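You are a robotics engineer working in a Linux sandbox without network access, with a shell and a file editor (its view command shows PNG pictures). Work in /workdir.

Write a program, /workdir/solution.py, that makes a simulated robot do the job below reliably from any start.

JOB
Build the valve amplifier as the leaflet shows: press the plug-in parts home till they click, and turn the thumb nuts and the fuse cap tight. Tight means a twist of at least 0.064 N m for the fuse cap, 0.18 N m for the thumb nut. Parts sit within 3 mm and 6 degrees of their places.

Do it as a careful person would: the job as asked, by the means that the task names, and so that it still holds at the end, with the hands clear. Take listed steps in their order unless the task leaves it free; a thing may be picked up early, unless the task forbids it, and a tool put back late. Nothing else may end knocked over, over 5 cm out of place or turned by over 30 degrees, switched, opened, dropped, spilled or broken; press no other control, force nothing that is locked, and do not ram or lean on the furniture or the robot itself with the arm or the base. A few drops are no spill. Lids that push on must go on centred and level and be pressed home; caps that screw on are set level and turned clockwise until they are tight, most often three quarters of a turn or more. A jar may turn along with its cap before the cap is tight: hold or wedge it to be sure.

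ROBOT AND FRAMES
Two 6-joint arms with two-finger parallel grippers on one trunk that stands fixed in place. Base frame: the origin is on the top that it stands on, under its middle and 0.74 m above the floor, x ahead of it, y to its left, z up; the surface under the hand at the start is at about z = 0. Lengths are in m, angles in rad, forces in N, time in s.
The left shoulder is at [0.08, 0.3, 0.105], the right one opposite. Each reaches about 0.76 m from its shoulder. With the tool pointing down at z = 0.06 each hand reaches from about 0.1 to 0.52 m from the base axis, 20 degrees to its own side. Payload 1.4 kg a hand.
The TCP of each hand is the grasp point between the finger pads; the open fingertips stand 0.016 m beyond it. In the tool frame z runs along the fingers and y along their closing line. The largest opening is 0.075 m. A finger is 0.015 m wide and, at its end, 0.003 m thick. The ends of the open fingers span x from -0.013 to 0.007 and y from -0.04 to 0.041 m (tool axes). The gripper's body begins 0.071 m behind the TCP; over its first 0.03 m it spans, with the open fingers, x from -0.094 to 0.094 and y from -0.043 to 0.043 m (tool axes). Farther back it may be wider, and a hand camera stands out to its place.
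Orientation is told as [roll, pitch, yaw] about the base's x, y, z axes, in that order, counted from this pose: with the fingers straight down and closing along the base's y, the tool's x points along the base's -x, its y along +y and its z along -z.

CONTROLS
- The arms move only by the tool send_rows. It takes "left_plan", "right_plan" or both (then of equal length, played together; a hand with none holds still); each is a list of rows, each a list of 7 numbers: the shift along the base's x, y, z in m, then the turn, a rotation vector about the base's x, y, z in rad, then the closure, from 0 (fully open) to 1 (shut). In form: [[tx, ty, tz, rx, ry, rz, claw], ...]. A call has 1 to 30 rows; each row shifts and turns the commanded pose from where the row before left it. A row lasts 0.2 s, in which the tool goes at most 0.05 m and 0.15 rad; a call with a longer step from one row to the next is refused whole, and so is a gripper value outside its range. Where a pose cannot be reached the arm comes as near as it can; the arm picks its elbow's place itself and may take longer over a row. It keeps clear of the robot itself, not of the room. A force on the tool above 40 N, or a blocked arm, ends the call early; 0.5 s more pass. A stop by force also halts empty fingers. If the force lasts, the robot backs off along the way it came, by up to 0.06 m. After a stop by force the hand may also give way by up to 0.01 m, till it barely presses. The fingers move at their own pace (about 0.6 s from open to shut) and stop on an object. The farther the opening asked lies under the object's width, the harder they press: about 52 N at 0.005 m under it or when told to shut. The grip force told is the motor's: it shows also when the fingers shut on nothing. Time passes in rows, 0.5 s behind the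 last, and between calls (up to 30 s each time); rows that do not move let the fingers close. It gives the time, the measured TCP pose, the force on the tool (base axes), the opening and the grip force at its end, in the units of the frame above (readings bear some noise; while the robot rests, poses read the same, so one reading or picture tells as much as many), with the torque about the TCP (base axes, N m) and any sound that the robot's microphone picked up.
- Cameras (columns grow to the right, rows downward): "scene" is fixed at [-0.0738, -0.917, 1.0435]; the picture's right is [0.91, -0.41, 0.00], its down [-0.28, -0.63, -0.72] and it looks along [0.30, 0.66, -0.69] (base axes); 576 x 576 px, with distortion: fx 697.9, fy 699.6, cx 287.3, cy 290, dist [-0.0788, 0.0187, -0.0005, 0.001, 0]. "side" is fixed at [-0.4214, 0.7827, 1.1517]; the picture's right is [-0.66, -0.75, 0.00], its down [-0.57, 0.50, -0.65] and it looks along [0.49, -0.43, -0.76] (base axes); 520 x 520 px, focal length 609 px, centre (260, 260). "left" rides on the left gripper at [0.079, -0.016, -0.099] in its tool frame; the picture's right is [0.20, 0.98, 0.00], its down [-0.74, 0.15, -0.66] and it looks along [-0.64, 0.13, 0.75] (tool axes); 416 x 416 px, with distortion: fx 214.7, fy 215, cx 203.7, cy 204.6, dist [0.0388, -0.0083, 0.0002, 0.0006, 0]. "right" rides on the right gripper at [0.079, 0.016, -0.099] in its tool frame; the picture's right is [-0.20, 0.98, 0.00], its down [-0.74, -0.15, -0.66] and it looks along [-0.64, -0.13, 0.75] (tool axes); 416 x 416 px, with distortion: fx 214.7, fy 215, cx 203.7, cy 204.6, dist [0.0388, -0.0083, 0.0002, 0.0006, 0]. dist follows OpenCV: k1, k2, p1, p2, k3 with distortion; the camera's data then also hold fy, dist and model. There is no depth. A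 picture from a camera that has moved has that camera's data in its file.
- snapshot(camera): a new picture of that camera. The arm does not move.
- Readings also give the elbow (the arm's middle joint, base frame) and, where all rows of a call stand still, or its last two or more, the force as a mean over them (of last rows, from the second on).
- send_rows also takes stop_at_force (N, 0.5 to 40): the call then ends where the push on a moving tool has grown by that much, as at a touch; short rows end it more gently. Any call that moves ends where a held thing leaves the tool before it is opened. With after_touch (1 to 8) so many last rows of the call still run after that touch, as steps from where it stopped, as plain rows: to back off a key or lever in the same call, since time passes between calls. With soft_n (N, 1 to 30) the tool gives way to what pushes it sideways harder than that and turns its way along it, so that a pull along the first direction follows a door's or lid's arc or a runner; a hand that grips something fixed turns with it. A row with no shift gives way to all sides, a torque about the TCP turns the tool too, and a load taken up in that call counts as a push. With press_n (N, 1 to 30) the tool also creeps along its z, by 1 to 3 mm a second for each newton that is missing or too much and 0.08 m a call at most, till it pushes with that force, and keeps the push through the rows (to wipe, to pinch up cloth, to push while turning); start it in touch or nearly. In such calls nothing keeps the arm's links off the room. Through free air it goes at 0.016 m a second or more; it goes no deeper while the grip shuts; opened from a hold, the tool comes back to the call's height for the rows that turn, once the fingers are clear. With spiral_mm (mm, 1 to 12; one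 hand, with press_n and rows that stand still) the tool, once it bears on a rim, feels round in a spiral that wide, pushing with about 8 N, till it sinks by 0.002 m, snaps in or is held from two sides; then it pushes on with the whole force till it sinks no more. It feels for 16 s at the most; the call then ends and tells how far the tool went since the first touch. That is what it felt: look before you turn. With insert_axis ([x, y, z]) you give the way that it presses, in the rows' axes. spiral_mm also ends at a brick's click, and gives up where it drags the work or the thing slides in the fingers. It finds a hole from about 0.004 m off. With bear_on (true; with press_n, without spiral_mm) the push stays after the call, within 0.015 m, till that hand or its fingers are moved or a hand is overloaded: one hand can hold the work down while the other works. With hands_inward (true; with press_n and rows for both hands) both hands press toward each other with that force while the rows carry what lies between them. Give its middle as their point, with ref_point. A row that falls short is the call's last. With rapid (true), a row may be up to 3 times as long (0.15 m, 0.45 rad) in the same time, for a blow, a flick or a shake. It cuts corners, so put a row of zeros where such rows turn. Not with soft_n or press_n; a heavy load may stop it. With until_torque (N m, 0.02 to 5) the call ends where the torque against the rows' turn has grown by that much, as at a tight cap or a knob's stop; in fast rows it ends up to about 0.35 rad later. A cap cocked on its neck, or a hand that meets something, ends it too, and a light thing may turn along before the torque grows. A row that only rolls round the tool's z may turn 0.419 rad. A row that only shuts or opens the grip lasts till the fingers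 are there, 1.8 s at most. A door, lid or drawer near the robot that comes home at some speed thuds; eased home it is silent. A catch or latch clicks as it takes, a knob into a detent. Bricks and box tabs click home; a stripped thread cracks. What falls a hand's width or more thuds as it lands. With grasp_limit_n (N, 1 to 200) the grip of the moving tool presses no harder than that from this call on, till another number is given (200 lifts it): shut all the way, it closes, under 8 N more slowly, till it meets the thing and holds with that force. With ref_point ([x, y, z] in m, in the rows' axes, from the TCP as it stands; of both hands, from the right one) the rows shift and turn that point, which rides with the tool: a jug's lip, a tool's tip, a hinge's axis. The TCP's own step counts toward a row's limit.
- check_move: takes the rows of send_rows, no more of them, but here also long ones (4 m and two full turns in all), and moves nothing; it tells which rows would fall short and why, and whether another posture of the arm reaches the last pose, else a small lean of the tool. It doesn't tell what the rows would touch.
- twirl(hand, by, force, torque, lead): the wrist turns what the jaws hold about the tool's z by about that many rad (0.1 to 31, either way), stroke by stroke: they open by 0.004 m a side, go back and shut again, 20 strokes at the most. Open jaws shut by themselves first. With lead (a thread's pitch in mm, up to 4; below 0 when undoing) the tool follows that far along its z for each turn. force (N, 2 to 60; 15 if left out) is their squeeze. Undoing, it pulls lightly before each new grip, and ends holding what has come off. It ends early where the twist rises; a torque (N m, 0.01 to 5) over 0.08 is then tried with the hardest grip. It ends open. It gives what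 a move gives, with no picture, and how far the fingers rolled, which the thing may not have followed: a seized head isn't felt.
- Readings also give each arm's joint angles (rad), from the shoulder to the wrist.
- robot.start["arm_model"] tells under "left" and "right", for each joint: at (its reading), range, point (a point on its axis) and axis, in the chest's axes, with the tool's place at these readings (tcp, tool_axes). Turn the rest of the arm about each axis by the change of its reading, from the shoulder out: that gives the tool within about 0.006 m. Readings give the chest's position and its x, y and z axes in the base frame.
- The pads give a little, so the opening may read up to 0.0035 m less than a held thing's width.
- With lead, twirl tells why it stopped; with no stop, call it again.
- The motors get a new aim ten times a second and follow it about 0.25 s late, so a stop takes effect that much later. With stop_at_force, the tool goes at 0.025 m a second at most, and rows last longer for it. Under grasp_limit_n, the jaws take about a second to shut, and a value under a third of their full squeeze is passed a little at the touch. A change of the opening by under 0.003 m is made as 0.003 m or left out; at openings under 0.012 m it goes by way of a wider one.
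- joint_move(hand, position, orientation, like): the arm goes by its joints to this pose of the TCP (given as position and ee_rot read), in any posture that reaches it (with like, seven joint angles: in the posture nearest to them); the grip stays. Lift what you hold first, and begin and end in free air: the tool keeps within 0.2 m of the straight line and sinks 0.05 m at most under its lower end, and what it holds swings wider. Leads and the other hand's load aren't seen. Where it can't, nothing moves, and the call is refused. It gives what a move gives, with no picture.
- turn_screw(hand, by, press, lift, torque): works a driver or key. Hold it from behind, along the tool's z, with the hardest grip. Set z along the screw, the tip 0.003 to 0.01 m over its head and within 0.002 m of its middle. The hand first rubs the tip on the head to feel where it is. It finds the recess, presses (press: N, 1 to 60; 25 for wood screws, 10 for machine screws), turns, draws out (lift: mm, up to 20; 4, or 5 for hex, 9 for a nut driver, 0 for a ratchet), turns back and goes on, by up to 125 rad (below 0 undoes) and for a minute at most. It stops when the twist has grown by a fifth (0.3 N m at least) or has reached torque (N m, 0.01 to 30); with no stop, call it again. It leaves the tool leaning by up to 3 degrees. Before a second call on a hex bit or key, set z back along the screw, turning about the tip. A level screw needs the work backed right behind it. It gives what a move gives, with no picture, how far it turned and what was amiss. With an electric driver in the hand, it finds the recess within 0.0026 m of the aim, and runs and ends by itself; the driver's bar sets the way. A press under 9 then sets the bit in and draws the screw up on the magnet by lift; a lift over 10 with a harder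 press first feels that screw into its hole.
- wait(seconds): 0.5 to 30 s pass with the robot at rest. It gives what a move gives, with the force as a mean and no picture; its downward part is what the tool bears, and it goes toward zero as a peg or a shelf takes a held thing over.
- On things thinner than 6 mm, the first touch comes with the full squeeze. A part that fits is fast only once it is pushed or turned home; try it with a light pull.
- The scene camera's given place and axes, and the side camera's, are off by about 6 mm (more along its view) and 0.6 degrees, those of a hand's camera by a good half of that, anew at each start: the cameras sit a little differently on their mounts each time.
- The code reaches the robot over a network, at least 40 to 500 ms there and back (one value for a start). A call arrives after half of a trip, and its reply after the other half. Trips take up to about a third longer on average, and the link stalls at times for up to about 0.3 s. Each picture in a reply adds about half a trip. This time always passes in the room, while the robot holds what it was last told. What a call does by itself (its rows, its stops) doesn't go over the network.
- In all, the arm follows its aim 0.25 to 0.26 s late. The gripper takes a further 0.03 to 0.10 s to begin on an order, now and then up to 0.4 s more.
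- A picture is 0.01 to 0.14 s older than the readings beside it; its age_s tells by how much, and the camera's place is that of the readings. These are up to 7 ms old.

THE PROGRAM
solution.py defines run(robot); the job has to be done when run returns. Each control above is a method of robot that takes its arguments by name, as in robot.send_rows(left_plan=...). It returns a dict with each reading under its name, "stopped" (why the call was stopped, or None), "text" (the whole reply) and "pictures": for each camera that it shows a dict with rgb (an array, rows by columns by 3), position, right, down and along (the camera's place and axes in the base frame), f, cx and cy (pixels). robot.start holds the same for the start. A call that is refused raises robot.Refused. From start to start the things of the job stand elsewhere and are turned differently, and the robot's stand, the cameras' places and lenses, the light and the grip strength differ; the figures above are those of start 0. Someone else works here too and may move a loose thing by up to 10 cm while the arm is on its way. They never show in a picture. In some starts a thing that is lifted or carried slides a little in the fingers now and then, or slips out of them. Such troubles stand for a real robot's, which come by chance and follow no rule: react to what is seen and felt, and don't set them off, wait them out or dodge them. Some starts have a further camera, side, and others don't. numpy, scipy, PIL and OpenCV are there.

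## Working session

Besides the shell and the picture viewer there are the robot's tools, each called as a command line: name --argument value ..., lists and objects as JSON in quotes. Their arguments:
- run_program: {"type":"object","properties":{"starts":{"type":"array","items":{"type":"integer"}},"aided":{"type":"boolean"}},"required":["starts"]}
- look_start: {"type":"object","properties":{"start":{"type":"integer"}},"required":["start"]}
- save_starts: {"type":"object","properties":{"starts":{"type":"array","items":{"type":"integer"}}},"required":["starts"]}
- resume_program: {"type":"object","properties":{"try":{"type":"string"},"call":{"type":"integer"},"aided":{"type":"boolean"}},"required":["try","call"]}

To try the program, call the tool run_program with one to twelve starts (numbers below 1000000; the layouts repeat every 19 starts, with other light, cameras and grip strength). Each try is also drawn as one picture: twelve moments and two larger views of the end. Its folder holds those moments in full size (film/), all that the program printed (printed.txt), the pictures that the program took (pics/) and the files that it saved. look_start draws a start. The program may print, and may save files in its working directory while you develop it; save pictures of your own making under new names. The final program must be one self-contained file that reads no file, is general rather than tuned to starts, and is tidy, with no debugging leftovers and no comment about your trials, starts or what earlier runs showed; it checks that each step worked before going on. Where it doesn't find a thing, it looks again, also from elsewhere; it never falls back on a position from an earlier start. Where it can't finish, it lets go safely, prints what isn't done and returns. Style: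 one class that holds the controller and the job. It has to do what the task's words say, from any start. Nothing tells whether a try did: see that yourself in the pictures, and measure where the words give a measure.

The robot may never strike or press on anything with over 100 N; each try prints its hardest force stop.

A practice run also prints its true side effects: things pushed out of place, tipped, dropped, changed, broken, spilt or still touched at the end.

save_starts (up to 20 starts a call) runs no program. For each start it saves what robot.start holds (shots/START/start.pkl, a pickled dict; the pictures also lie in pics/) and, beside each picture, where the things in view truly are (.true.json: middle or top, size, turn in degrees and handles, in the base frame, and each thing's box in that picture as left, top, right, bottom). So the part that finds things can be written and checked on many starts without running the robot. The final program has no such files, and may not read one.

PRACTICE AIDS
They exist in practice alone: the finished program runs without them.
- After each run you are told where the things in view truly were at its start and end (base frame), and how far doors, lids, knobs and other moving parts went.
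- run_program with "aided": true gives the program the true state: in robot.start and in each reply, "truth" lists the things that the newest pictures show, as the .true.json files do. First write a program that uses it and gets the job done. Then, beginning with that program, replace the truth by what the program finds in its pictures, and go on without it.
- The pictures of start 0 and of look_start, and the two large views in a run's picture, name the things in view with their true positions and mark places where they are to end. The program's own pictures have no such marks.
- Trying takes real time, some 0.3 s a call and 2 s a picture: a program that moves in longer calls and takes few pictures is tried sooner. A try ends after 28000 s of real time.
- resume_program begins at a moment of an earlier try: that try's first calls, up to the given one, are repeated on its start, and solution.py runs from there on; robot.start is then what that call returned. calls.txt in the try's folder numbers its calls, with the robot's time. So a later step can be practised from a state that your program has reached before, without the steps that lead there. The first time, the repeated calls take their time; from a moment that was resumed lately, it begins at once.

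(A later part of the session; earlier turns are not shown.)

```bash
cd /workdir && cat src/00_head.py src/10_geometry.py src/20_things.py
```

```text
"""Builds the valve amplifier of the leaflet with two arms."""
import functools
import itertools
import math
from types import SimpleNamespace as Record

import cv2
import numpy as np
from scipy.spatial.distance import cdist
from scipy.spatial.transform import Rotation

MM = .001
DEG = math.pi / 180

# ---------------------------------------------------------------- rigid motions

X, Y, Z = np.eye(3)


def pose(R=None, p=(0, 0, 0)):
    T = np.eye(4)
    if R is not None:
        T[:3, :3] = R
    T[:3, 3] = p
    return T


def shift(x=0., y=0., z=0.):
    return pose(None, (x, y, z))


def turn(axis, angle):
    return pose(cv2.Rodrigues(np.asarray(axis, float) * angle)[0])


def inverse(T):
    return pose(T[:3, :3].T, -T[:3, :3].T @ T[:3, 3])


def from_twist(d):
    """Pose from a rotation vector and a shift."""
    return pose(cv2.Rodrigues(np.array(d[:3], float))[0], d[3:])


def to_twist(T):
    return np.r_[Rotation.from_matrix(T[:3, :3]).as_rotvec(), T[:3, 3]]


def apply(T, points):
    return np.asarray(points) @ T[:3, :3].T + T[:3, 3]


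def unit(v):
    return v / (np.linalg.norm(v, axis=-1, keepdims=True) + 1e-12)


def along(axis, origin, side=X):
    """Pose at origin whose z is axis and whose x lies as near to side as it can."""
    z = unit(np.asarray(axis, float))
    y = np.cross(z, side)
    y = unit(y if np.linalg.norm(y) > .05 else np.cross(z, np.roll(side, 1)))
    return pose(np.c_[np.cross(y, z), y, z], origin)


def planar(x, y, yaw):
    return shift(x, y) @ turn(Z, yaw)


def angle_between(a, b):
    return math.acos(np.clip(unit(a) @ unit(b), -1, 1))


# ---------------------------------------------------------------- the arms

HANDS = ("left", "right")
OTHER = {"left": "right", "right": "left"}
SIDE = {"left": 1, "right": -1}
ROOT = {hand: np.array([.06, .3 * SIDE[hand], .105]) for hand in HANDS}
DOWN = pose(np.diag([-1., 1, -1]))      # the tool, fingers down, at no roll, pitch or yaw
UPPER_ARM, FOREARM, WRIST, CRANK = .264, .2522, .0737, .2402
TCP = shift(.044, 0, .1666)             # seen from the last joint
OPEN = .075
LIFT = .025                             # how far a part is lifted straight off what it lies on
# Joints: base turn, shoulder, elbow, wrist pitch, wrist swing, roll.
JOINT_AXES = np.array([Z, Y, Y, Y, -X, Z])
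JOINT_STEPS = np.array([[0, 0, 0], [.02, 0, 0], [0, 0, UPPER_ARM], [0, 0, FOREARM],
                        [0, 0, WRIST], [0, 0, 0]])
JOINT_ZERO = np.array([0, 0, -CRANK, CRANK, 0, 0])
LOWER = np.array([-2.3, -1.2, .45, -1.5, -1.3, -2.02])
UPPER = np.array([2.3, 1.9, 2.95, 1.52, 1.3, 2.02])
BACKLASH = np.array([1.7, .6, 0, 0, 1.2, .6]) * 1e-3
CROSS = np.array([np.cross(np.eye(3), axis) for axis in JOINT_AXES])


def link_frames(root, q):
    """Frames of the six links and of the tool for joint angles q (..., 6)."""
    angle = (np.asarray(q) + JOINT_ZERO)[..., None, None]
    steps = np.zeros(angle.shape[:-2] + (4, 4))
    steps[..., :3, :3] = np.eye(3) + np.sin(angle) * CROSS + (1 - np.cos(angle)) * (CROSS @ CROSS)
    steps[..., :3, 3] = JOINT_STEPS
    steps[..., 3, 3] = 1
    frames = [root @ steps[..., 0, :, :]]
    for j in range(1, 6):
        frames.append(frames[-1] @ steps[..., j, :, :])
    return np.stack(frames + [frames[-1] @ TCP], -3)


def joint_angles(root, T):
    """Elbow-up joint angles for tool poses T (..., 4, 4); NaN where out of reach."""
    T = inverse(root) @ T @ inverse(TCP)
    w, tool_x, tool_z = T[..., :3, 3], T[..., :3, 0], T[..., :3, 2]
    base = np.arctan2(w[..., 1], w[..., 0])
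    out = np.stack([np.cos(base), np.sin(base), 0 * base], -1)
    left = np.cross(Z, out)
    swing = np.arcsin(np.clip((tool_z * left).sum(-1), -1, 1))
    pitch = np.arctan2((tool_z * out).sum(-1), tool_z[..., 2]) % (2 * np.pi)
    a = np.hypot(w[..., 0], w[..., 1]) - .02 - WRIST * np.sin(pitch)
    b = w[..., 2] - WRIST * np.cos(pitch)
    c = (a * a + b * b - UPPER_ARM ** 2 - FOREARM ** 2) / (2 * UPPER_ARM * FOREARM)
    bend = np.arccos(np.where(abs(c) <= 1, c, np.nan))
    shoulder = np.arctan2(a, b) - np.arctan2(FOREARM * np.sin(bend), UPPER_ARM + FOREARM * c)
    zero_x = out * np.cos(pitch)[..., None] - Z * np.sin(pitch)[..., None]
    roll = np.arctan2((tool_x * np.cross(tool_z, zero_x)).sum(-1), (tool_x * zero_x).sum(-1))
    return np.stack([base, shoulder, bend + CRANK, pitch - shoulder - bend - CRANK, swing, roll], -1)


def joint_lines(frames):
    """Direction of, and a point on, each joint's axis."""
    return np.einsum("...jab,jb->...ja", frames[..., :6, :3, :3], JOINT_AXES), frames[..., :6, :3, 3]


def gravity_load(root, q):
    """Moment of the hand's weight about each joint, per newton."""
    frames = link_frames(root, q)
    axes, points = joint_lines(frames)
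    middle = frames[..., 5, :3, 3] + .04 * frames[..., 5, :3, 2]
    return (axes * np.cross(middle[..., None, :] - points, -Z)).sum(-1)


def joint_margin(q):
    """How far the nearest joint is from its limit; negative beyond it or out of reach."""
    return np.nan_to_num(np.minimum(q - LOWER, UPPER - q).min(-1), nan=-1)


# The robot as balls: rows of x, y, z, radius in mm.
FINGER_SECTIONS = [(13, -5, 5, 3.4), (7, -11, 6, 4.5), (0, -17, 6, 6), (-8, -25, 7, 8),  # z, x from,
                   (-17, -34, 7, 10.5), (-28, -45, 8, 14), (-41, -60, 9, 20), (-57, -94, 10, 26)]  # to, thickness


def finger_balls():
    balls = []
    for z, x0, x1, thick in FINGER_SECTIONS:
        count = int(np.clip((x1 - x0) / thick + 1, 3, 6))
        balls += [(x, thick / 2, z, thick / 2 + .5) for x in np.linspace(x0 + thick / 2, x1 - thick / 2, count)]
    return np.array(balls) * MM


def hand_balls(hand):
    y = -16 * SIDE[hand]
    palm = [(x, side, -80, 17) for x in (-80, -55, -30, -5) for side in (-29, 0, 29)]
    motor = [(-44, 0, z, 33) for z in (-105, -135, -165)] + [(-78, side, -102, 18) for side in (-15, 15)]
    camera = [(88, y, -106, 25)] + [(x, y * (x + 44) / 127, -134 + (x + 44) * .22, 12) for x in (0, 20, 40, 60)]
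    return np.array(palm + motor + camera) * MM


FINGER_BALLS = finger_balls()
HAND_BALLS = {hand: hand_balls(hand) for hand in HANDS}
LINK_BALLS = np.array([  # link, then a ball in its frame
    (0, 0, 0, -70, 48), (0, 10, 0, -35, 48), (1, 0, 0, 0, 52), (1, 0, 0, 50, 44), (1, 0, 0, 95, 40),
    (1, 0, 0, 135, 40), (1, 0, 0, 175, 40), (1, 0, 0, 215, 46), (2, 0, 0, 0, 56), (2, -50, 0, 10, 46),
    (2, -50, 0, 55, 46), (2, -40, 0, 95, 42), (2, -30, 0, 135, 40), (2, -18, 0, 175, 40), (2, -5, 0, 215, 40),
    (3, 0, 0, 0, 46), (3, -25, 0, 35, 38), (3, -62, 0, 74, 42)])


def robot_balls(hand, frames, width, load=None):
    """Centres (..., n, 3) and radii of the balls of an arm: links, hand, fingers, then the load."""
    finger = FINGER_BALLS + [0, width / 2, 0, 0]
    tool = np.vstack([HAND_BALLS[hand], finger, finger * [1, -1, 1, 1]] + ([] if load is None else [load]))
    links = frames[..., LINK_BALLS[:, 0], :3, :]
    on_links = np.einsum("...nab,nb->...na", links[..., :3], LINK_BALLS[:, 1:4] * MM) + links[..., 3]
    on_tool = tool[:, :3] @ np.swapaxes(frames[..., 6, :3, :3], -1, -2) + frames[..., 6, None, :3, 3]
    return np.concatenate([on_links, on_tool], -2), np.r_[LINK_BALLS[:, 4] * MM, tool[:, 3]]



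# ---------------------------------------------------------------- the things

COLOURS = dict(  # of the ends or the top, and of the sides
    mat=[(65, 90, 105)] * 2, plate=[(160, 150, 130)] * 2, red=[(95, 30, 25), (60, 22, 26)],
    white=[(215, 205, 175), (135, 125, 100)], brass=[(140, 120, 55), (105, 88, 38)],
    copper=[(170, 125, 50), (130, 92, 35)], steel=[(150, 140, 120), (115, 107, 90)],
    brown=[(60, 45, 33), (38, 32, 25)], black=[(36, 36, 31), (22, 22, 19)], gold=[(125, 100, 40), (62, 56, 29)],
    cream=[(155, 153, 125), (85, 88, 75)], scarlet=[(110, 40, 33), (50, 23, 25)], blue=[(32, 54, 98)] * 2,
    grey=[(46, 60, 67)] * 2, core=[(52, 53, 45)] * 2, pins=[(63, 68, 65)] * 2, tin=[(102, 104, 92)] * 2,
    orange=[(160, 90, 55), (110, 58, 35)], wood=[(150, 110, 60), (90, 66, 38)], paper=[(185, 175, 150)] * 2,
    bore=[(20, 3, 3)] * 2)


def shape(tubes=(), boxes=(), spacing=2, pierced=False):
    """A thing as tubes (x, y, inner and outer radius, foot, top, colour) and boxes (corner, corner, colour) in mm.

    Tubes of glass are solid but do not show. In a pierced thing, the tubes' bores go through the boxes.
    """
    shows = np.array([item[-1] != "glass" for item in tubes], bool)
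    colours = [COLOURS[item[-1]] for item in list(tubes) + list(boxes) if item[-1] != "glass"]
    tubes = np.array([item[:6] for item in tubes], float).reshape(-1, 6) * MM
    boxes = np.array([item[:2] for item in boxes], float).reshape(-1, 2, 3) * MM
    corners = [(x + s * r, y + s * r, z) for x, y, _, r, z0, z1 in tubes for s, z in ((-1, z0), (1, z1))]
    corners = np.vstack([np.reshape(corners, (-1, 3)), boxes.reshape(-1, 3)])
    low, high = corners.min(0), corners.max(0)
    return Record(solid=tubes, tubes=tubes[shows], boxes=boxes, colours=np.array(colours, float), spacing=spacing * MM,
                  pierced=pierced, middle=(low + high) / 2, half=(high - low) / 2)


def turned(*rings):
    """A round part from rings (inner and outer radius, foot, top, colour); its z points up once it is fitted."""
    return shape([(0, 0) + ring for ring in rings])


def valve(length):
    return turned((0, 6.5, 0, 13.5, "pins"), (0, 10.7, 7, length - 7, "glass"), (0, 7, length - 7, length, "glass"),
                  (0, 8.2, 13.5, length - 10, "core"), (0, 5.5, length - 10, length - 7, "core"))


PLATE = 52
BOTH = (-1, 1)
CHASSIS = shape(
    [tube for s in BOTH for tube in (
        (s * 88, -45, 0, 13.3, PLATE, 59, "white"), (s * 29.3, -45, 0, 13.3, PLATE, 59, "white"),
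        (s * 62.2, 11.4, 18, 20, PLATE, 60.5, "brass"), (s * 118.4, 75.6, 0, 2.9, PLATE, 103.4, "steel"),
        (s * 145.4, -45, 0, 5, PLATE, 89, "copper"), (s * 145.4, -45, 0, 3, 89, 103, "steel"),
        (s * 58.1, -91.9, 0, 3, PLATE, 65.2, "steel"))]
    + [(0, 11.4, 9.4, 16.9, PLATE, 62.9, "brown"), (-135.2, 11.4, 0, 6.7, PLATE, 71.8, "black")],
    [((-157.4, -107.2, PLATE - .1), (157.4, 107.2, PLATE), "plate"), ((-165, -115, 12), (165, 115, 48.5), "red"),
     ((-43.8, 49.4, PLATE), (43.8, 105.4, 108.5), "black")], spacing=4.5)

WELLS = [(-65, -30, 9.7), (0, -30, 7.4), (0, 30, 7.4), (65, -30, 7.4), (65, 30, 7.4)]
RACK = 14
TOPS = {"chassis": (PLATE * MM, "plate"), "rack": (RACK * MM, "mat")}    # their heights, and what they are seen against
FUSE_IN_RACK = shift(-.065, .03, .008)
CRADLE = .014                                   # the height at which the guard lies on it
LEAFLET_LEAN = turn(Y, 30 * DEG)
TABLE = np.array([(-.09, -.65), (.8, .65)])     # about its middle

SHAPES = {
    "chassis": CHASSIS,
    "transformer": turned((3.4, 28, 0, 13, "black"), (3.4, 28, 13, 28.5, "gold"), (3.4, 28, 28.5, 42, "black")),
    "nut": turned((3.3, 7, 0, 3.5, "gold"), (3.3, 12.6, 3.5, 14, "gold"), (0, 3.3, 13.5, 13.6, "black")),
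    "fuse": turned((0, 3, 0, 32, "cream")),
    "fuse cap": turned((7, 11.2, 0, 23.5, "scarlet"), (0, 7, .1, .2, "bore"), (0, 7, 23.4, 23.5, "scarlet")),
    "rectifier": turned((0, 9, 0, 11, "core"), (0, 16, 11, 27, "brown"), (0, 14.8, 27, 80, "glass"), (0, 9, 80, 88, "glass"),
                        (0, 10.5, 27, 79, "core"), (0, 7, 79, 82, "core")),
    "capacitor": turned((0, 17, 0, 11, "blue"), (0, 17.6, 11, 51.8, "blue"), (0, 13.5, 51.8, 52, "grey")),
    "input valve": valve(54),
    "output valve": valve(77),
    "can": turned((12, 13.5, 0, 49, "tin"), (6, 13.5, 49, 50, "tin"), (0, 12, 1, 48.5, "black")),
    "guard": shape([(x, 0, 15, 16, 0, 5, "orange") for x in (-88, -29.3, 29.3, 88)],
                   [((-159, -23, 0), (159, 23, 5), "orange")], spacing=4, pierced=True),
    "knob": turned((3, 13.7, 0, 17.5, "cream"), (0, 3, .1, .2, "brown"), (0, 12.5, 17.5, 19, "cream"), (0, 8.8, 19, 19.2, "gold")),
    "rack": shape([(x, y, 0, r, RACK, RACK + .1, "brown") for x, y, r in WELLS] + [(-65, 30, 4, 9.7, RACK, 20, "wood")],
                  [((-95.5, -60.5, 0), (95.5, 60.5, RACK), "wood")], spacing=4),
    "cradle": shape([], [((-73, -16, 0), (73, 16, 7), "wood")] + [((x - 6, -30, 0), (x + 6, 30, 14), "wood")
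                                                                 for x in (-58.7, 58.7)], spacing=3),
    "leaflet": shape([], [((0, -210, 0), (175, 210, 297), "paper")], spacing=8),
    "stand": shape([(0, 0, 0, 52, 0, 45, "black"), (0, 0, 0, 40, 45, 110, "black"), (-22, 0, 0, 38, 110, 200, "black"),
                    (-65, 0, 0, 45, 200, 330, "black"), (-140, 0, 0, 75, 330, 900, "black")],
                   [((16, y - 104, 0), (104, y + 104, 4), "black") for y in (-300, 300)]),
    "bases": shape([], [((29, y - 108, 0), (91, y + 108, 53), "black") for y in (-300, 300)]),     # shunned by the arms
    "room": shape([], [((800, -900, 0), (900, 900, 900), "paper")] + [((-400, y - 50, 0), (900, y + 50, 900), "paper")
                                                                      for y in (-840, 840)]),
}


def part(width, hold, heights, sweep, places, fix=None, inset=0, glass=False, over=0):
    """How a part is fitted, in mm: its width; the TCP's height over its foot; the heights at which its foot meets its
    place, comes to rest, and is home; how far it is slid about to find the way in; its places on the chassis; and what
    makes it fast. A long part is taken off the mat at inset from its foot. Its foot travels at over, if that is given.
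    """
    entry, rest, seat = np.array(heights) * MM
    return Record(width=width * MM, hold=hold * MM, entry=entry, rest=rest, seat=seat, sweep=sweep * MM,
                  places=np.array(places) * MM, fix=fix, inset=inset * MM, glass=glass, over=max(over * MM, entry))


def pair(x, y):
    return [(x, y), (-x, y)]


PARTS = {
    "transformer": part(56, 23, (106, 52, 52), 2.5, pair(118.4, 75.6)),
    "nut": part(25, 19, (106, 100, 94), 2.5, pair(118.4, 75.6) + pair(145.4, -45), "screw"),
    "fuse": part(6, 38, (71.8, 52, 52), 2.5, [(-135.2, 11.4)], inset=7),
    "fuse cap": part(22, 24, (72.5, 67, 64), 3, [(-135.2, 11.4)], "screw"),
    "rectifier": part(29.5, 48, (62.9, 53, 52), 3, [(0, 11.4)], "press", 19, True, 73),
    "capacitor": part(35, 42, (60.5, 53, 52), 3, pair(62.2, 11.4), "press", 15),
    "input valve": part(21, 41, (59, 54, 53), 4, pair(29.3, -45), "press", 14, True, 69),
    "output valve": part(21, 44, (59, 54, 53), 4, pair(88, -45), "press", 14, True, 69),
    "can": part(26.5, 41, (107, 59, 59), 2, pair(29.3, -45), "press", 13),
    "guard": part(46, 9, (109.5, 89, 89), 2.5, [(0, -45)], over=131),
    "knob": part(27, 21, (65.2, 54, 53), 3, pair(58.1, -91.9), "press"),
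}
THREADS = {"nut": Record(pitch=MM, squeeze=45, torque=.25), "fuse cap": Record(pitch=MM, squeeze=30, torque=.12)}
ROUND = [kind for kind in PARTS if kind not in ("fuse", "guard")]      # the parts that stand or lie on the mat
SHORT = [kind for kind in ROUND if not PARTS[kind].inset]              # those that stand
STEPS = [(kind, number) for kind in PARTS for number in range(min(len(PARTS[kind].places), 2))]
STEPS[-2:-2] = [("nut", 2), ("nut", 3)]


def thing(kind, T, floor=0.):
    """A thing at a pose; floor is the height of what it lies on."""
    return Record(kind=kind, shape=SHAPES[kind], T=T, floor=floor, fitted=False, known_end=kind == "fuse", stood_up=False,
                  gain=0., rivals=[])


def centre(item):
    return apply(item.T, item.shape.middle)


def lies(item):
    return abs(item.T[2, 2]) < .7


def clearing(kind):
    """How far the hand has to rise to be clear of a part that it has fitted."""
    return max(2 * SHAPES[kind].middle[2] - PARTS[kind].hold, 0) + .028


def solids_of(things):
    """Things as rounded boxes: the motion into each one's frame, its half sizes and its corner radius."""
    frames, sizes = [], []
    for item in things:
        into = inverse(item.T)
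        for x, y, _, r, z0, z1 in item.shape.solid:
            frames.append(shift(-x, -y, -(z0 + z1) / 2) @ into)
            sizes.append((r, r, (z1 - z0) / 2, r))
        for low, high in item.shape.boxes:
            frames.append(shift(*-(low + high) / 2) @ into)
            sizes.append((*(high - low) / 2, 0))
    return Record(frames=np.reshape(frames, (-1, 4, 4)), sizes=np.reshape(sizes, (-1, 4)))


def gap_to_solids(centres, radii, solids, far=.05):
    """Distance of each ball from the nearest solid, up to far."""
    flat, radii = centres.reshape(-1, 3), np.broadcast_to(radii, centres.shape[:-1]).ravel()
    gap = np.full(len(flat), far)
    if len(solids.sizes):
        middles = -np.einsum("nba,nb->na", solids.frames[:, :3, :3], solids.frames[:, :3, 3])
        ball, solid = np.nonzero(cdist(flat, middles) - np.linalg.norm(solids.sizes[:, :3], axis=1) < (far + radii)[:, None])
        frames, sizes = solids.frames[solid], solids.sizes[solid]
        out = abs(np.einsum("nab,nb->na", frames[:, :3, :3], flat[ball]) + frames[:, :3, 3]) - sizes[:, :3]
        side = np.hypot(*np.maximum(out[:, :2] + sizes[:, 3:], 0).T) - sizes[:, 3]
        np.minimum.at(gap, ball, np.hypot(np.maximum(side, 0), np.maximum(out[:, 2], 0)) - radii[ball])
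    return gap.reshape(centres.shape[:-1])


def balls_of(item):
    """Balls (x, y, z, radius) that fill a part, in its own frame."""
    balls = []
    for _, _, _, r, z0, z1 in item.shape.solid[np.diff(item.shape.solid[:, 4:])[:, 0] > 1.2 * MM]:
        small = min(r, max((z1 - z0) / 2, 3 * MM))
        ring = [(0, 0)] if small > .7 * r else [((r - small) * math.cos(a), (r - small) * math.sin(a))
                                                for a in np.arange(8) * np.pi / 4]
        count = int(max(z1 - z0 - 2 * small, 0) / small + 1.9)
        balls += [(x, y, z, small) for x, y in ring for z in np.linspace(z0 + small, z1 - small, count)]
    for low, high in item.shape.boxes:
        balls += [(x, y, (low[2] + high[2]) / 2, 5 * MM) for x in np.linspace(low[0] + 4 * MM, high[0] - 4 * MM, 22)
                  for y in (low[1] + 4 * MM, high[1] - 4 * MM)]
    return np.array(balls)
```

```bash
cd /workdir && cat src/30_vision.py
```

```text
# ---------------------------------------------------------------- seeing


def lens_of(picture):
    f = np.array([picture["f"], picture.get("fy", picture["f"])], float)
    return Record(f=f, c=np.array([picture["cx"], picture["cy"]], float),
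                  dist=np.array(picture.get("dist", [0] * 5), float))


def given_pose(picture):
    u, _, v = np.linalg.svd(np.array([picture["right"], picture["down"], picture["along"]], float).T)
    return pose(u @ v, picture["position"])


def project(lens, points):
    """Pixels of points in the camera's frame."""
    n = np.clip(points[..., :2] / np.maximum(points[..., 2:], 1e-3), -1.5, 1.5)
    x, y, r2 = n[..., 0], n[..., 1], (n * n).sum(-1)
    k1, k2, p1, p2, k3 = lens.dist
    g = 1 + r2 * (k1 + r2 * (k2 + r2 * k3))
    return np.stack([x * g + 2 * p1 * x * y + p2 * (r2 + 2 * x * x),
                     y * g + p1 * (r2 + 2 * y * y) + 2 * p2 * x * y], -1) * lens.f + lens.c


def rays(lens, pixels):
    """Directions in the camera's frame, with z = 1."""
    K = np.array([[lens.f[0], 0, lens.c[0]], [0, lens.f[1], lens.c[1]], [0, 0, 1]])
    flat = cv2.undistortPoints(np.asarray(pixels, float).reshape(-1, 1, 2), K, lens.dist).reshape(-1, 2)
    return np.c_[flat, np.ones(len(flat))]


def sample(image, pixels):
    pixels = pixels.astype(np.float32)
    return cv2.remap(image, pixels[..., 0], pixels[..., 1], cv2.INTER_LINEAR, borderMode=cv2.BORDER_CONSTANT)


def free_of(lens, size, centres, radii):
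    """Mask of the pixels that none of these balls, given in the camera's frame, hides."""
    steps = np.arange(size // 4) * 4 + 1.5
    directions = unit(rays(lens, np.stack(np.meshgrid(steps, steps), -1))).astype(np.float32)
    distance = np.linalg.norm(centres, axis=1)
    ahead = (distance > 1.6 * radii) & (centres[:, 2] > 0)
    limit = np.sqrt(1 - (radii[ahead] / distance[ahead]) ** 2).astype(np.float32)
    hidden = (directions @ unit(centres[ahead]).T.astype(np.float32) > limit).any(1)
    mask = cv2.resize((~hidden).reshape(len(steps), -1).astype(np.float32), (size, size)) > .7
    return cv2.erode(mask.astype(np.uint8), np.ones((5, 5)), borderValue=0)


def seen_at(view, points):
    """Pixels of points, and whether they lie in the open part of the picture."""
    local = apply(inverse(view.T), points)
    pixels = project(view.lens, local)
    index = np.clip(pixels + .5, 0, len(view.mask) - 1).astype(int)
    return pixels, (local[..., 2] > .02) & (view.mask[index[..., 1], index[..., 0]] > 0)


def cast_shape(form, origin, d):
    """Where rays first meet a shape, and its colour there; all in the shape's frame."""
    d = np.where(abs(d) < 1e-9, 1e-9, d)
    x, y, inner, outer, z0, z1 = form.tubes.T
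    ox, oy, dz = origin[0] - x, origin[1] - y, d[:, 2:]
    a = d[:, :1] ** 2 + d[:, 1:2] ** 2
    nearest = -(ox * d[:, :1] + oy * d[:, 1:2]) / a
    miss = ox * ox + oy * oy - a * nearest ** 2
    end = (np.where(dz < 0, z1, z0) - origin[2]) / dz
    r2 = miss + a * (end - nearest) ** 2
    ends, walls = np.where((r2 < outer ** 2) & (r2 >= inner ** 2), end, np.inf), np.inf
    for r, way in ((outer, -1), (inner, 1)):
        t = nearest + way * np.sqrt(np.maximum(r * r - miss, 0) / a)
        z = origin[2] + t * dz
        walls = np.minimum(walls, np.where((miss < r * r) & (z > z0) & (z < z1), t, np.inf))
    t = (form.boxes - origin) / d[:, None, None]
    enter = t.min(2)
    first = np.where(enter.max(2) < t.max(2).min(2), enter.max(2), np.inf)
    if form.pierced:
        first[(r2 < inner ** 2).any(1)] = np.inf
    flat = enter.argmax(2) == 2
    hits = np.hstack([ends, np.where(flat, first, np.inf), walls, np.where(flat, np.inf, first)])
    hits[hits <= 0] = np.inf
    return hits.min(1), np.vstack([form.colours[:, 0], form.colours[:, 1]])[hits.argmin(1)]


def cast(things, origin, d):
    """Depth and colour that rays meet among these things on the mat."""
    depth = np.where(d[:, 2] < 0, -origin[2] / np.minimum(d[:, 2], -1e-9), 9.)
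    colour = np.tile(np.array(COLOURS["mat"][0], float), (len(d), 1))
    for item in things:
        to = centre(item) - origin
        near = np.nonzero(to @ to - np.maximum(unit(d) @ to, 0) ** 2 < item.shape.half @ item.shape.half)[0]
        if len(near):
            t, tint = cast_shape(item.shape, apply(inverse(item.T), origin), d[near] @ item.T[:3, :3])
            closer = t < depth[near]
            depth[near[closer]], colour[near[closer]] = t[closer], tint[closer]
    return depth, colour


def edges_of(form, eye):
    """Points on a shape's rims, corners and outlines as seen from eye, and their directions."""
    points, directions = [], []

    def line(a, b):
        count = max(int(np.linalg.norm(b - a) / form.spacing), 1)
        points.append(a + np.outer((np.arange(count) + .5) / count, b - a))
        directions.append(np.tile(unit(b - a), (count, 1)))

    for x, y, inner, outer, z0, z1 in form.tubes:
        for r in (inner, outer) if inner else (outer,):
            a = np.linspace(0, 2 * np.pi, max(int(2 * np.pi * r / form.spacing), 8), endpoint=False)
            for z in (z0, z1):
                points.append(np.c_[x + r * np.cos(a), y + r * np.sin(a), z + 0 * a])
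                directions.append(np.c_[-np.sin(a), np.cos(a), 0 * a])
        away = max(math.hypot(eye[0] - x, eye[1] - y), outer)
        for s in BOTH:
            a = math.atan2(eye[1] - y, eye[0] - x) + s * math.acos(outer / away)
            line(*[np.array([x + outer * math.cos(a), y + outer * math.sin(a), z]) for z in (z0, z1)])
    for box in form.boxes:
        for axis, corner in itertools.product(range(3), itertools.product((0, 1), repeat=3)):
            if corner[axis] == 0 and (corner[2] or box[1, 2] - box[0, 2] > MM):
                a = box[corner, (0, 1, 2)]
                line(a, a + (box[1] - box[0]) * np.eye(3)[axis])
    return np.vstack(points), np.vstack(directions)


def expected_edges(view, item, others):
    """The edges of a thing that should show in a view, with the step in colour across each."""
    eye = view.T[:3, 3]
    points, directions = edges_of(item.shape, apply(inverse(item.T), eye))
    pixels, shown = seen_at(view, apply(item.T, points))
    points, directions, pixels = points[shown], directions[shown], pixels[shown]
    if not len(points):
        return None
    to_camera = inverse(view.T) @ item.T
    run = unit(project(view.lens, apply(to_camera, points + directions * 1e-4)) - pixels)
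    across = np.c_[-run[:, 1], run[:, 0]]
    d = rays(view.lens, [pixels - across, pixels, pixels + across]) @ view.T[:3, :3].T
    depth, colour = cast([item] + others, eye, d)
    step = colour.reshape(3, -1, 3)[2] - colour.reshape(3, -1, 3)[0]
    keep = (depth.reshape(3, -1)[1] > apply(to_camera, points)[:, 2] - 1.5 * MM) & (np.linalg.norm(step, axis=1) > 25)
    return Record(points=points[keep], pixels=pixels[keep], across=across[keep], step=step[keep]) if keep.any() else None


def find_edges(view, edges, reach):
    """For each expected edge, the best match within reach pixels across it, and its weight."""
    s = np.arange(-reach - 1, reach + 1.01, .5)
    profile = sample(view.image, edges.pixels[:, None] + s[:, None] * edges.across[:, None])
    change, s = profile[:, 2:] - profile[:, :-2], s[1:-1]
    g = np.einsum("nsk,nk->ns", change, unit(edges.step))
    g -= .5 * np.sqrt(np.maximum((change ** 2).sum(2) - g * g, 0))
    peak = (g[:, 1:-1] >= g[:, 2:]) & (g[:, 1:-1] > g[:, :-2])
    enough = .35 * np.linalg.norm(edges.step, axis=1)[:, None]
    score = np.where(peak, np.minimum(g[:, 1:-1], enough) * np.exp(-.5 * (s[1:-1] / reach) ** 2), 0)
    best, row = score.argmax(1) + 1, np.arange(len(g))
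    before, at, after = g[row, best - 1], g[row, best], g[row, best + 1]
    offset = s[best] + .25 * (before - after) / np.minimum(before - 2 * at + after, -1e-6)
    found = score.max(1) > 2.5
    return edges.pixels + np.where(found, offset, 0)[:, None] * edges.across, np.clip(at / 12, 0, 1) * found


def fit_edges(item, views, others, pivot, spread, reaches=(6, 4, 2, 2)):
    """Lays a thing's edges on those in the views. It may turn and shift by about spread in the frame pivot.

    Gives the thing's pose, that motion, what the edges tell about it, their number and the share that fits.
    """
    seat, motion = inverse(pivot) @ item.T, np.eye(4)
    prior = 1 / np.square(np.maximum(spread, 1e-7))
    told, share, count = np.zeros((6, 6)), 0, 0
    for reach in reaches:
        moved = Record(shape=item.shape, T=pivot @ motion @ seat)
        matches = [(view, edges, *find_edges(view, edges, reach)) for view in views
                   for edges in [expected_edges(view, moved, others)] if edges]
        for _ in range(3 if matches else 0):
            slopes, errors, weights = [], [], []
            for view, edges, pixels, weight in matches:
                to_camera = inverse(view.T) @ pivot
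                points = apply(motion @ seat, edges.points)
                local = apply(to_camera, points)
                g = edges.across * view.lens.f / local[:, 2:]
                g = np.c_[g, -(g * local[:, :2]).sum(1) / local[:, 2]] @ to_camera[:3, :3]
                slopes.append(np.c_[np.cross(points, g), g])
                errors.append(((pixels - project(view.lens, local)) * edges.across).sum(1))
                weights.append(weight)
            J, e, w = np.vstack(slopes), np.concatenate(errors), np.concatenate(weights)
            share, count = ((w > 0) & (abs(e) < .8)).mean(), len(e)
            w = w / (1 + (4 * e / reach) ** 2)
            told = J.T @ (J * w[:, None])
            motion = from_twist(np.linalg.solve(told + np.diag(prior), J.T @ (w * e) - prior * to_twist(motion))) @ motion
    return Record(T=pivot @ motion @ seat, motion=motion, told=told, share=share, count=count)


def search_edges(view, item, others, pivot, covariance, random):
    """A pose at which a thing's edges roughly meet the picture, among turns and shifts in the frame pivot."""
    T = item.T
    for blur in (5, 3.5, 2.5, 1.5):
        edges = expected_edges(view, Record(shape=item.shape, T=T), others)
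        if not edges:
            break
        some = random.permutation(len(edges.points))[:300]
        points, across, step = apply(inverse(pivot) @ T, edges.points[some]), edges.across[some], edges.step[some]
        tries = random.multivariate_normal(np.zeros(6), covariance, 1200)
        moved = points @ Rotation.from_rotvec(tries[:, :3]).as_matrix().transpose(0, 2, 1) + tries[:, None, 3:]
        pixels = project(view.lens, apply(inverse(view.T) @ pivot, moved))
        smooth = cv2.GaussianBlur(view.image, (0, 0), blur)
        change = sample(smooth, pixels + blur * across) - sample(smooth, pixels - blur * across)
        strength = np.clip((change * step).sum(-1) / (step * step).sum(-1), -.4, .4) * sample(view.mask, pixels)
        best = tries[np.argsort(-strength.mean(1))[:30]]
        T = pivot @ from_twist(best[:8].mean(0)) @ inverse(pivot) @ T
        covariance = np.cov(best.T)
    return T


def plane_grid(low, high, cell, z):
    """Points of a level grid; rows run along y and columns along x."""
    x, y = np.meshgrid(np.arange(low[0], high[0], cell), np.arange(low[1], high[1], cell))
    return np.stack([x, y, z + 0 * x], -1)


def chassis_guesses(view):
    """Likely poses of the chassis in a view from afar, by its pale plate, red rim and black transformer."""
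    def features(rgb):
        level = np.log(rgb + 12.)
        return np.stack([level.mean(-1), 2 * (level[..., 0] - level[..., 1]), level[..., 1] - level[..., 2]], -1)

    cell, half = 5 * MM, 44
    grid = plane_grid((-.1, -.65), (.75, .65), cell, PLATE * MM)
    pixels, shown = seen_at(view, grid)
    top = features(sample(view.image, pixels)).astype(np.float32)
    top = np.where(shown[..., None], np.clip(top - np.median(top[shown], 0), -1, 1), 0).astype(np.float32)
    patch = plane_grid((-half * cell,) * 2, ((half + .5) * cell,) * 2, cell, 0).reshape(-1, 3)
    eye = view.T[:3, 3] - (.32, 0, 0)
    found = []
    for yaw in np.arange(0, 360, 5) * DEG:
        _, colour = cast([thing("chassis", turn(Z, yaw))], eye, patch + PLATE * MM * Z - eye)
        model = (features(colour) - features(np.array(COLOURS["mat"][0]))).reshape(2 * half + 1, -1, 3)
        model = np.clip(model, -1, 1).astype(np.float32)
        score = cv2.matchTemplate(top, model - model.mean((0, 1)), cv2.TM_CCORR_NORMED)
        row, column = np.unravel_index(score.argmax(), score.shape)
        found.append((score.max(), *grid[row + half, column + half, :2], yaw))
    return [planar(*item[1:]) for item in sorted(found, reverse=True)[:4]]
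```

```bash
cd /workdir && cat src/35_find.py
```

```text
# ---------------------------------------------------------------- telling things by their colours


def tints(rgb):
    """Brightness, redness against green, and greenness against blue, all on a log scale."""
    level = np.log(np.asarray(rgb, np.float32) + 12)
    return np.stack([level.mean(-1), level[..., 0] - level[..., 1], level[..., 1] - level[..., 2]], -1)


MAT = tints(COLOURS["mat"][0])


def mat_tint(image, mask, before):
    """The mat's tint in this picture, or the one from before where too little of it shows."""
    values = tints(image[::4, ::4][mask[::4, ::4] > 0])
    values = values[(abs(values - MAT) < [.7, .2, .18]).all(1) & (values[:, 1:].sum(1) < -.05)]
    return np.median(values, 0) if len(values) > 300 else before


def tints_at(view, pixels):
    """Tints in a view, as they differ from the mat's; the glare on brass counts as brass."""
    rgb = sample(view.image, pixels)
    glare = (rgb[..., 1] > 200) & ((rgb[..., 2] < .8 * rgb[..., 1]) | (rgb[..., 0] > 235))
    return np.where(glare[..., None], tints(COLOURS["gold"][0]) - MAT, tints(rgb) - view.mat)


def warmth(tint):
    return tint[..., 1] + tint[..., 2]


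def unlike_mat(tint):
    """Warmer, bluer or more violet than the mat."""
    return (abs(warmth(tint) - .04) > .18) | (tint[..., 1] - tint[..., 2] > .12)


def misfit(tint, colour):
    """How unlikely a surface of this colour is to show this tint."""
    usual = tints(colour) - MAT
    spread = np.float32([.35, .06, .07]) + np.float32([0, .15, .12]) * abs(usual)
    return np.log1p((((tint - usual) / spread) ** 2).sum(-1) / 3) + np.log(spread).sum(-1) / 3


def unexpected(tint, colour):
    return misfit(tint, colour) > -.9


def clarity(eyes, depth, spots):
    """How well things on these spots can be made out from these places, at these depths in the picture."""
    to = eyes - spots
    steep = to[..., 2] / np.linalg.norm(to, axis=-1)
    return np.minimum((.24 / np.maximum(depth, .1)) ** 2, 1) * np.minimum((steep / .75) ** 4, 1)


def clarity_in(view, spots):
    return seen_at(view, spots)[1] * clarity(view.T[:3, 3], apply(inverse(view.T), spots)[..., 2], spots)


def without(view, things, colour="mat"):
    """The view with these things masked out, but for their tops of this colour."""
    size = len(view.mask)
    steps = np.arange(size // 4) * 4 + 1.5
    d = rays(view.lens, np.stack(np.meshgrid(steps, steps), -1)) @ view.T[:3, :3].T
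    bare = (cast(things, view.T[:3, 3], d)[1] == COLOURS[colour][0]).all(1).reshape(len(steps), -1)
    bare = cv2.resize(cv2.erode(bare.astype(np.uint8), np.ones((3, 3))), (size, size), interpolation=cv2.INTER_NEAREST)
    return Record(**{**vars(view), "mask": view.mask * bare})


def votes(views, grid, test, among=None):
    """By how much the views agree (1) or deny (-1) that the tint at each point passes a test; 0 where none sees it.

    Among things, the test is also told the colour that they would show there.
    """
    yes, total = np.zeros(grid.shape[:-1]), .02
    for view in views:
        weight, eye = clarity_in(view, grid), view.T[:3, 3]
        expected = [cast(among, eye, grid.reshape(-1, 3) - eye)[1].reshape(grid.shape)] if among else []
        verdict = test(tints_at(view, seen_at(view, grid)[0]), *expected)
        yes, total = yes + weight * (2 * verdict - 1), total + weight
    return (yes / total).astype(np.float32)


def paleness(views, grid):
    """How far the views agree (0 to 2) that each point of a fine grid is paler than what lies round it."""
    yes, total = np.zeros(grid.shape[:-1]), .02
    for view in views:
        weight = clarity_in(view, grid)
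        level, shown = 60 * np.log1p(sample(view.image, seen_at(view, grid)[0]).min(-1) / 12), np.float32(weight > 0)
        level = np.where(shown, level, cv2.blur(level * shown, (31, 31)) / (cv2.blur(shown, (31, 31)) + 1e-3))
        contrast = level - cv2.medianBlur(level.astype(np.uint8), 15)
        yes, total = yes + weight * np.clip(contrast / 4 - .7, 0, 2), total + weight
    return (yes / total).astype(np.float32)


def best_rectangle(values, grid, size, yaws):
    """Where a rectangle covers the highest values with the lowest round it: how well it does, and its pose."""
    cell = grid[0, 1, 0] - grid[0, 0, 0]
    half = int((np.hypot(*size) / 2 + .02) / cell)
    values = cv2.copyMakeBorder(values, *[half] * 4, cv2.BORDER_CONSTANT)
    patch = plane_grid((-half * cell,) * 2, ((half + .5) * cell,) * 2, cell, 0)
    found = []
    for yaw in yaws:
        beyond = (abs(apply(turn(Z, -yaw), patch)[..., :2]) - np.array(size) / 2).max(-1)
        model = (beyond < 0) / (beyond < 0).sum() - (abs(beyond - .008) < .008) / (abs(beyond - .008) < .008).sum()
        score = cv2.matchTemplate(values, model.astype(np.float32), cv2.TM_CCORR) / 2
        found.append((score.max(), *grid.reshape(-1, 3)[score.argmax(), :2], yaw))
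    return max(found)[0], planar(*max(found)[1:])


def match_colours(item, views, others, reach=0., swing=0., fine=90):
    """Slides a thing by up to reach, and turns it by up to swing, to where the views show its colours best.

    Gives that pose, the area (mm2) by which it explains them better than the other things do alone,
    how much of that area falls on each mm2, and how much of it is in sight.
    """
    middle, radius = centre(item), np.linalg.norm(item.shape.half)
    steps = np.linspace(-reach, reach, 5) if reach else [0]
    motions = np.array([planar(x, y, yaw) for x in steps for y in steps for yaw in (np.linspace(-swing, swing, 3) if swing else [0])])
    motions = pose(None, middle) @ motions @ pose(None, -middle)
    gains, area, seen, total = np.zeros(len(motions)), 1e-9, 0., 1e-9
    for view in views:
        eye = view.T[:3, 3]
        step = np.sqrt(np.prod(np.sort(item.shape.half)[1:]) / fine)
        plane = plane_grid((-1.1 * radius,) * 2, (1.1 * radius,) * 2, step, 0).reshape(-1, 3)
        d = apply(along(middle - eye, middle), plane) - eye
        depth, colour = cast([item], eye, d)
        d, depth, colour = (values[(colour != COLOURS["mat"][0]).any(1)] for values in (d, depth, colour))
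        behind, background = cast(others, eye, d)
        pixels, shown = seen_at(view, (eye + d * depth[:, None]) @ motions[:, :3, :3].transpose(0, 2, 1) + motions[:, None, :3, 3])
        shown &= depth < behind + .01
        if shown.any():
            tint = tints_at(view, pixels)
            weight = clarity(eye, apply(inverse(view.T), middle)[2], middle) + .02
            gains += weight * (step / MM) ** 2 * (shown * (misfit(tint, background) - misfit(tint, colour))).sum(1)
            area += weight * (step / MM) ** 2 * shown.sum(1)
            seen, total = max(seen, shown.mean(1).max()), total + weight
    best = gains.argmax()
    return Record(T=motions[best] @ item.T, gain=gains[best] / total, density=(gains / area)[best], seen=seen)


def blobs(odd, grid, least):
    """The patches inside the grid that are marked as odd, the largest first: each with its own piece of the grid."""
    count, labels = cv2.connectedComponents(cv2.morphologyEx(odd.astype(np.uint8), cv2.MORPH_OPEN, np.ones((3, 3))))
    found = []
    for label in range(1, count):
        x, y, width, height = cv2.boundingRect((labels == label).astype(np.uint8))
        piece = np.s_[max(y - 5, 0):y + height + 5, max(x - 5, 0):x + width + 5]
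        area = (labels == label).sum() * (grid[0, 1, 0] - grid[0, 0, 0]) ** 2
        if area > least and 0 < x < odd.shape[1] - width and 0 < y < odd.shape[0] - height:
            found.append(Record(grid=grid[piece], cells=labels[piece] == label, area=area))
    return sorted(found, key=lambda blob: -blob.area)


def resting_poses(kind, blob):
    """A round part on a blob, where there is room for it: standing, on its head, and lying either way."""
    radius, _, middle = SHAPES[kind].half
    values, poses = blob.cells.astype(np.float32), []
    score, T = best_rectangle(values, blob.grid, (1.7 * radius,) * 2, [0])
    if score > .17:
        poses += [T, T @ shift(z=2 * middle) @ turn(X, np.pi)]
    score, T = best_rectangle(values, blob.grid, (2 * middle, 2 * radius), np.arange(0, 180, 10) * DEG)
    if score > .17:
        poses += [along(way * T[:3, 0], T[:3, 3] + radius * Z, Z) @ shift(z=-middle) for way in BOTH]
    return poses


def best_views(views, at, count=3):
    return sorted(views, key=lambda view: -clarity_in(view, at + .02 * np.array([X, Y, -X, -Y])).sum())[:count]


def refine(item, views, others, reaches=(.004, .0012)):
    """Moves a thing to where its colours match best, and gives the match."""
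    for reach in reaches:
        match = match_colours(item, views, others, reach, 20 * reach * lies(item))
        item.T = match.T
    return match


def best_fit(kind, poses, views, others, spread):
    """The best of the edge fits that begin at these poses of a thing."""
    return max((fit_edges(thing(kind, T), best_views(views, T[:3, 3], 6), others, T, spread, (10, 6, 4, 2, 2)) for T in poses),
               key=lambda fit: fit.share)


def edge_share(item, views, others):
    """The share of a part's edges that the views show at its pose, or nearly so."""
    spread = [0, 0, .15 * lies(item), .003, .003, .0005]
    fits = [fit_edges(item, [view], others, pose(None, centre(item)), spread, (5, 3, 2)) for view in views]
    return np.average([fit.share for fit in fits], weights=[fit.count + 1e-6 for fit in fits])


def rest_by_edges(item, views, others, margin):
    """Tells by its edges whether a short part stands or lies: gives the share that shows, and the part as it rests.

    Another pose has to beat the noted one by a margin.
    """
    options = [(edge_share(item, views, others) + margin, item)]
    if options[0][0] < .75:
        spot = shift(*centre(item)[:2], item.floor)
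        upright = thing(item.kind, spot, item.floor)
        for option in [upright, turned_round(upright)] + [thing(item.kind, T, item.floor) for T in spot @ turns(12) @ lying(item.kind)]:
            refine(option, views, others)
            options.append((edge_share(option, views, others) + .03 * (option is upright), option))
    return max(options, key=lambda entry: entry[0])


def propped_up(item, views, others):
    """The pose of a part that lies on a support, where one of its ends or both may rest on something."""
    length = 2 * item.shape.middle[2]
    poses = [item.T @ shift(foot) @ turn(Y, math.asin((top - foot) / length))
             for foot, top in itertools.product((0, .008), repeat=2)]
    return best_fit(item.kind, poses, views, others, [.1, .1, 0, .003, .004, .004]).T


def identify(blob, kinds, views, others, floor):
    """The part, in its pose, that best explains what the views show at a blob, with its rivals of other kinds; or None."""
    many = best_views(views, blob.grid[blob.cells].mean(0), 6)
    views, solids, rough, fine = many[:3], solids_of(others), [], []
    contrast = .6 if floor else 1       # parts stand out best on the mat
    for kind in kinds:
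        for T in resting_poses(kind, blob):
            item = thing(kind, shift(z=floor) @ T)
            odds = 1 if (lies(item) if item.shape.half[2] > .022 else T[2, 2] > .5) else .8
            match = match_colours(item, views, others, .007, .15 * lies(item), 25)
            rough.append((match.gain * odds, odds, thing(kind, match.T, floor)))
    for _, odds, item in sorted(rough, key=lambda entry: -entry[0])[:5]:
        match, balls = refine(item, views, others), balls_of(item)
        if match.density > .75 * contrast and match.seen > .6 and match.gain > 400 * contrast:
            overlaps = gap_to_solids(apply(item.T, balls[:, :3]), balls[:, 3], solids).min() < -.005
            item.gain = match.gain * odds * (1 - .2 * overlaps)
            fine.append(item)
    if not fine:
        return None
    item, *rivals = sorted(fine, key=lambda item: -item.gain)
    if item.kind in SHORT:
        share, resting = rest_by_edges(item, views, others, .05)
        item.T, item.gain = resting.T, item.gain * min(1.8 * share, 1)
    elif floor and lies(item):
        item.T = propped_up(item, many, others)
    item.rivals = rivals
    return item


def turned_round(item):
    """A round part with its ends exchanged."""
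    return thing(item.kind, item.T @ shift(z=2 * item.shape.middle[2]) @ turn(X, np.pi), item.floor)


def relief(view, T, radius):
    """How uneven the face at T is round its hole, up to a radius: a nut's boss or a countersink tell its foot."""
    def brightness(points):
        return tints(sample(view.image, seen_at(view, apply(T, points))[0]))[..., 0]

    grid, inner = plane_grid((-9 * MM,) * 2, (9 * MM,) * 2, MM / 4, 0), np.s_[16:-16, 16:-16]
    hole = grid[inner].reshape(-1, 3)[cv2.GaussianBlur(brightness(grid), (0, 0), 8)[inner].argmin()]
    r, a = np.arange(4.6 * MM, radius, MM / 2), np.arange(72) * 5 * DEG
    spokes = brightness(hole + r[:, None, None] * np.stack([np.cos(a), np.sin(a), 0 * a], -1)).reshape(len(r), 8, -1).mean(2)
    return math.sqrt(np.polyfit(r / MM, spokes, 1, full=True)[1].mean() / len(r))


def on_its_head(item, view, others):
    """Whether a close view shows the foot of a short part uppermost."""
    upright = item if item.T[2, 2] > 0 else turned_round(item)
    if item.kind in ("nut", "transformer"):
        limit = .026 if item.stood_up or upright is not item else .036
        return relief(view, ends_of(upright)[1], min(item.shape.half[0] - 3 * MM, 12 * MM)) > limit
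    standing, headlong = (match_colours(either, [view], others).gain for either in (upright, turned_round(upright)))
    return headlong > .97 * standing


def true_rest(item, view, others):
    """The pose in which a close view shows a short part to rest: as noted, on its other end, or fallen over."""
    resting = rest_by_edges(item, [view], others, .15)[1]
    if lies(resting):
        return resting.T
    standing = resting if lies(item) else item
    return (standing if on_its_head(standing, view, others) == (standing.T[2, 2] < 0) else turned_round(standing)).T


def top_look(kind, view, T):
    """How much the end of a valve or can, from which T's z points out, looks like its top: no pins, or a lid."""
    if kind == "can":
        a, r = np.meshgrid(np.arange(24) * np.pi / 12, np.array([1, 2.5, 4, 7.5, 9, 10]) * MM)
        face = tints_at(view, seen_at(view, apply(T, np.stack([r * np.cos(a), r * np.sin(a), 0 * a], -1)))[0])
        hole, lid = np.median(face.reshape(2, -1, 3), 1)
        return lid[0] - (hole[0] + warmth(lid)) / 2
    T = along(T[:3, 2], T[:3, 3], view.T[:3, 3] - T[:3, 3])
    strip = plane_grid((-8 * MM, -12 * MM), (8 * MM, 0), MM / 2, 0)[..., [2, 0, 1]]
    level = tints(sample(view.image, seen_at(view, apply(T, strip))[0]))[..., 0]
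    lengthwise, crosswise = (abs(v[4:] - 2 * v[2:-2] + v[:-4]).mean() + 1e-4 for v in (level, level.T))
    return math.log(lengthwise / crosswise)


def ends_of(item):
    """The foot and the top of a round part, as poses whose z points out of it."""
    return item.T @ turn(X, np.pi), item.T @ shift(z=2 * item.shape.middle[2])


def right_way_round(item, views, others):
    """How strongly views of its foot and of its top say that a lying part points as noted; negative for the other way."""
    if item.kind in ("can", "input valve", "output valve"):
        foot, top = (top_look(item.kind, view, T) for view, T in zip(views, ends_of(item)))
        return top - foot
    gains = [refine(either, views, others).gain for either in (item, turned_round(item))]
    return 3 * (gains[0] - gains[1]) / max(*gains, 500)


def table_middle(view):
    """The y of the table's middle, by the mat's colour in a view from afar."""
    grid = plane_grid((TABLE[0, 0], -1.05), (TABLE[1, 0], 1.05), .01, 0)
    pixels, shown = seen_at(view, grid)
    rows = (shown * (.8 - unlike_mat(tints_at(view, pixels)))).sum(1)
    return grid[np.convolve(rows, np.ones(round(200 * TABLE[1, 1])), "valid").argmax(), 0, 1] + TABLE[1, 1]
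```

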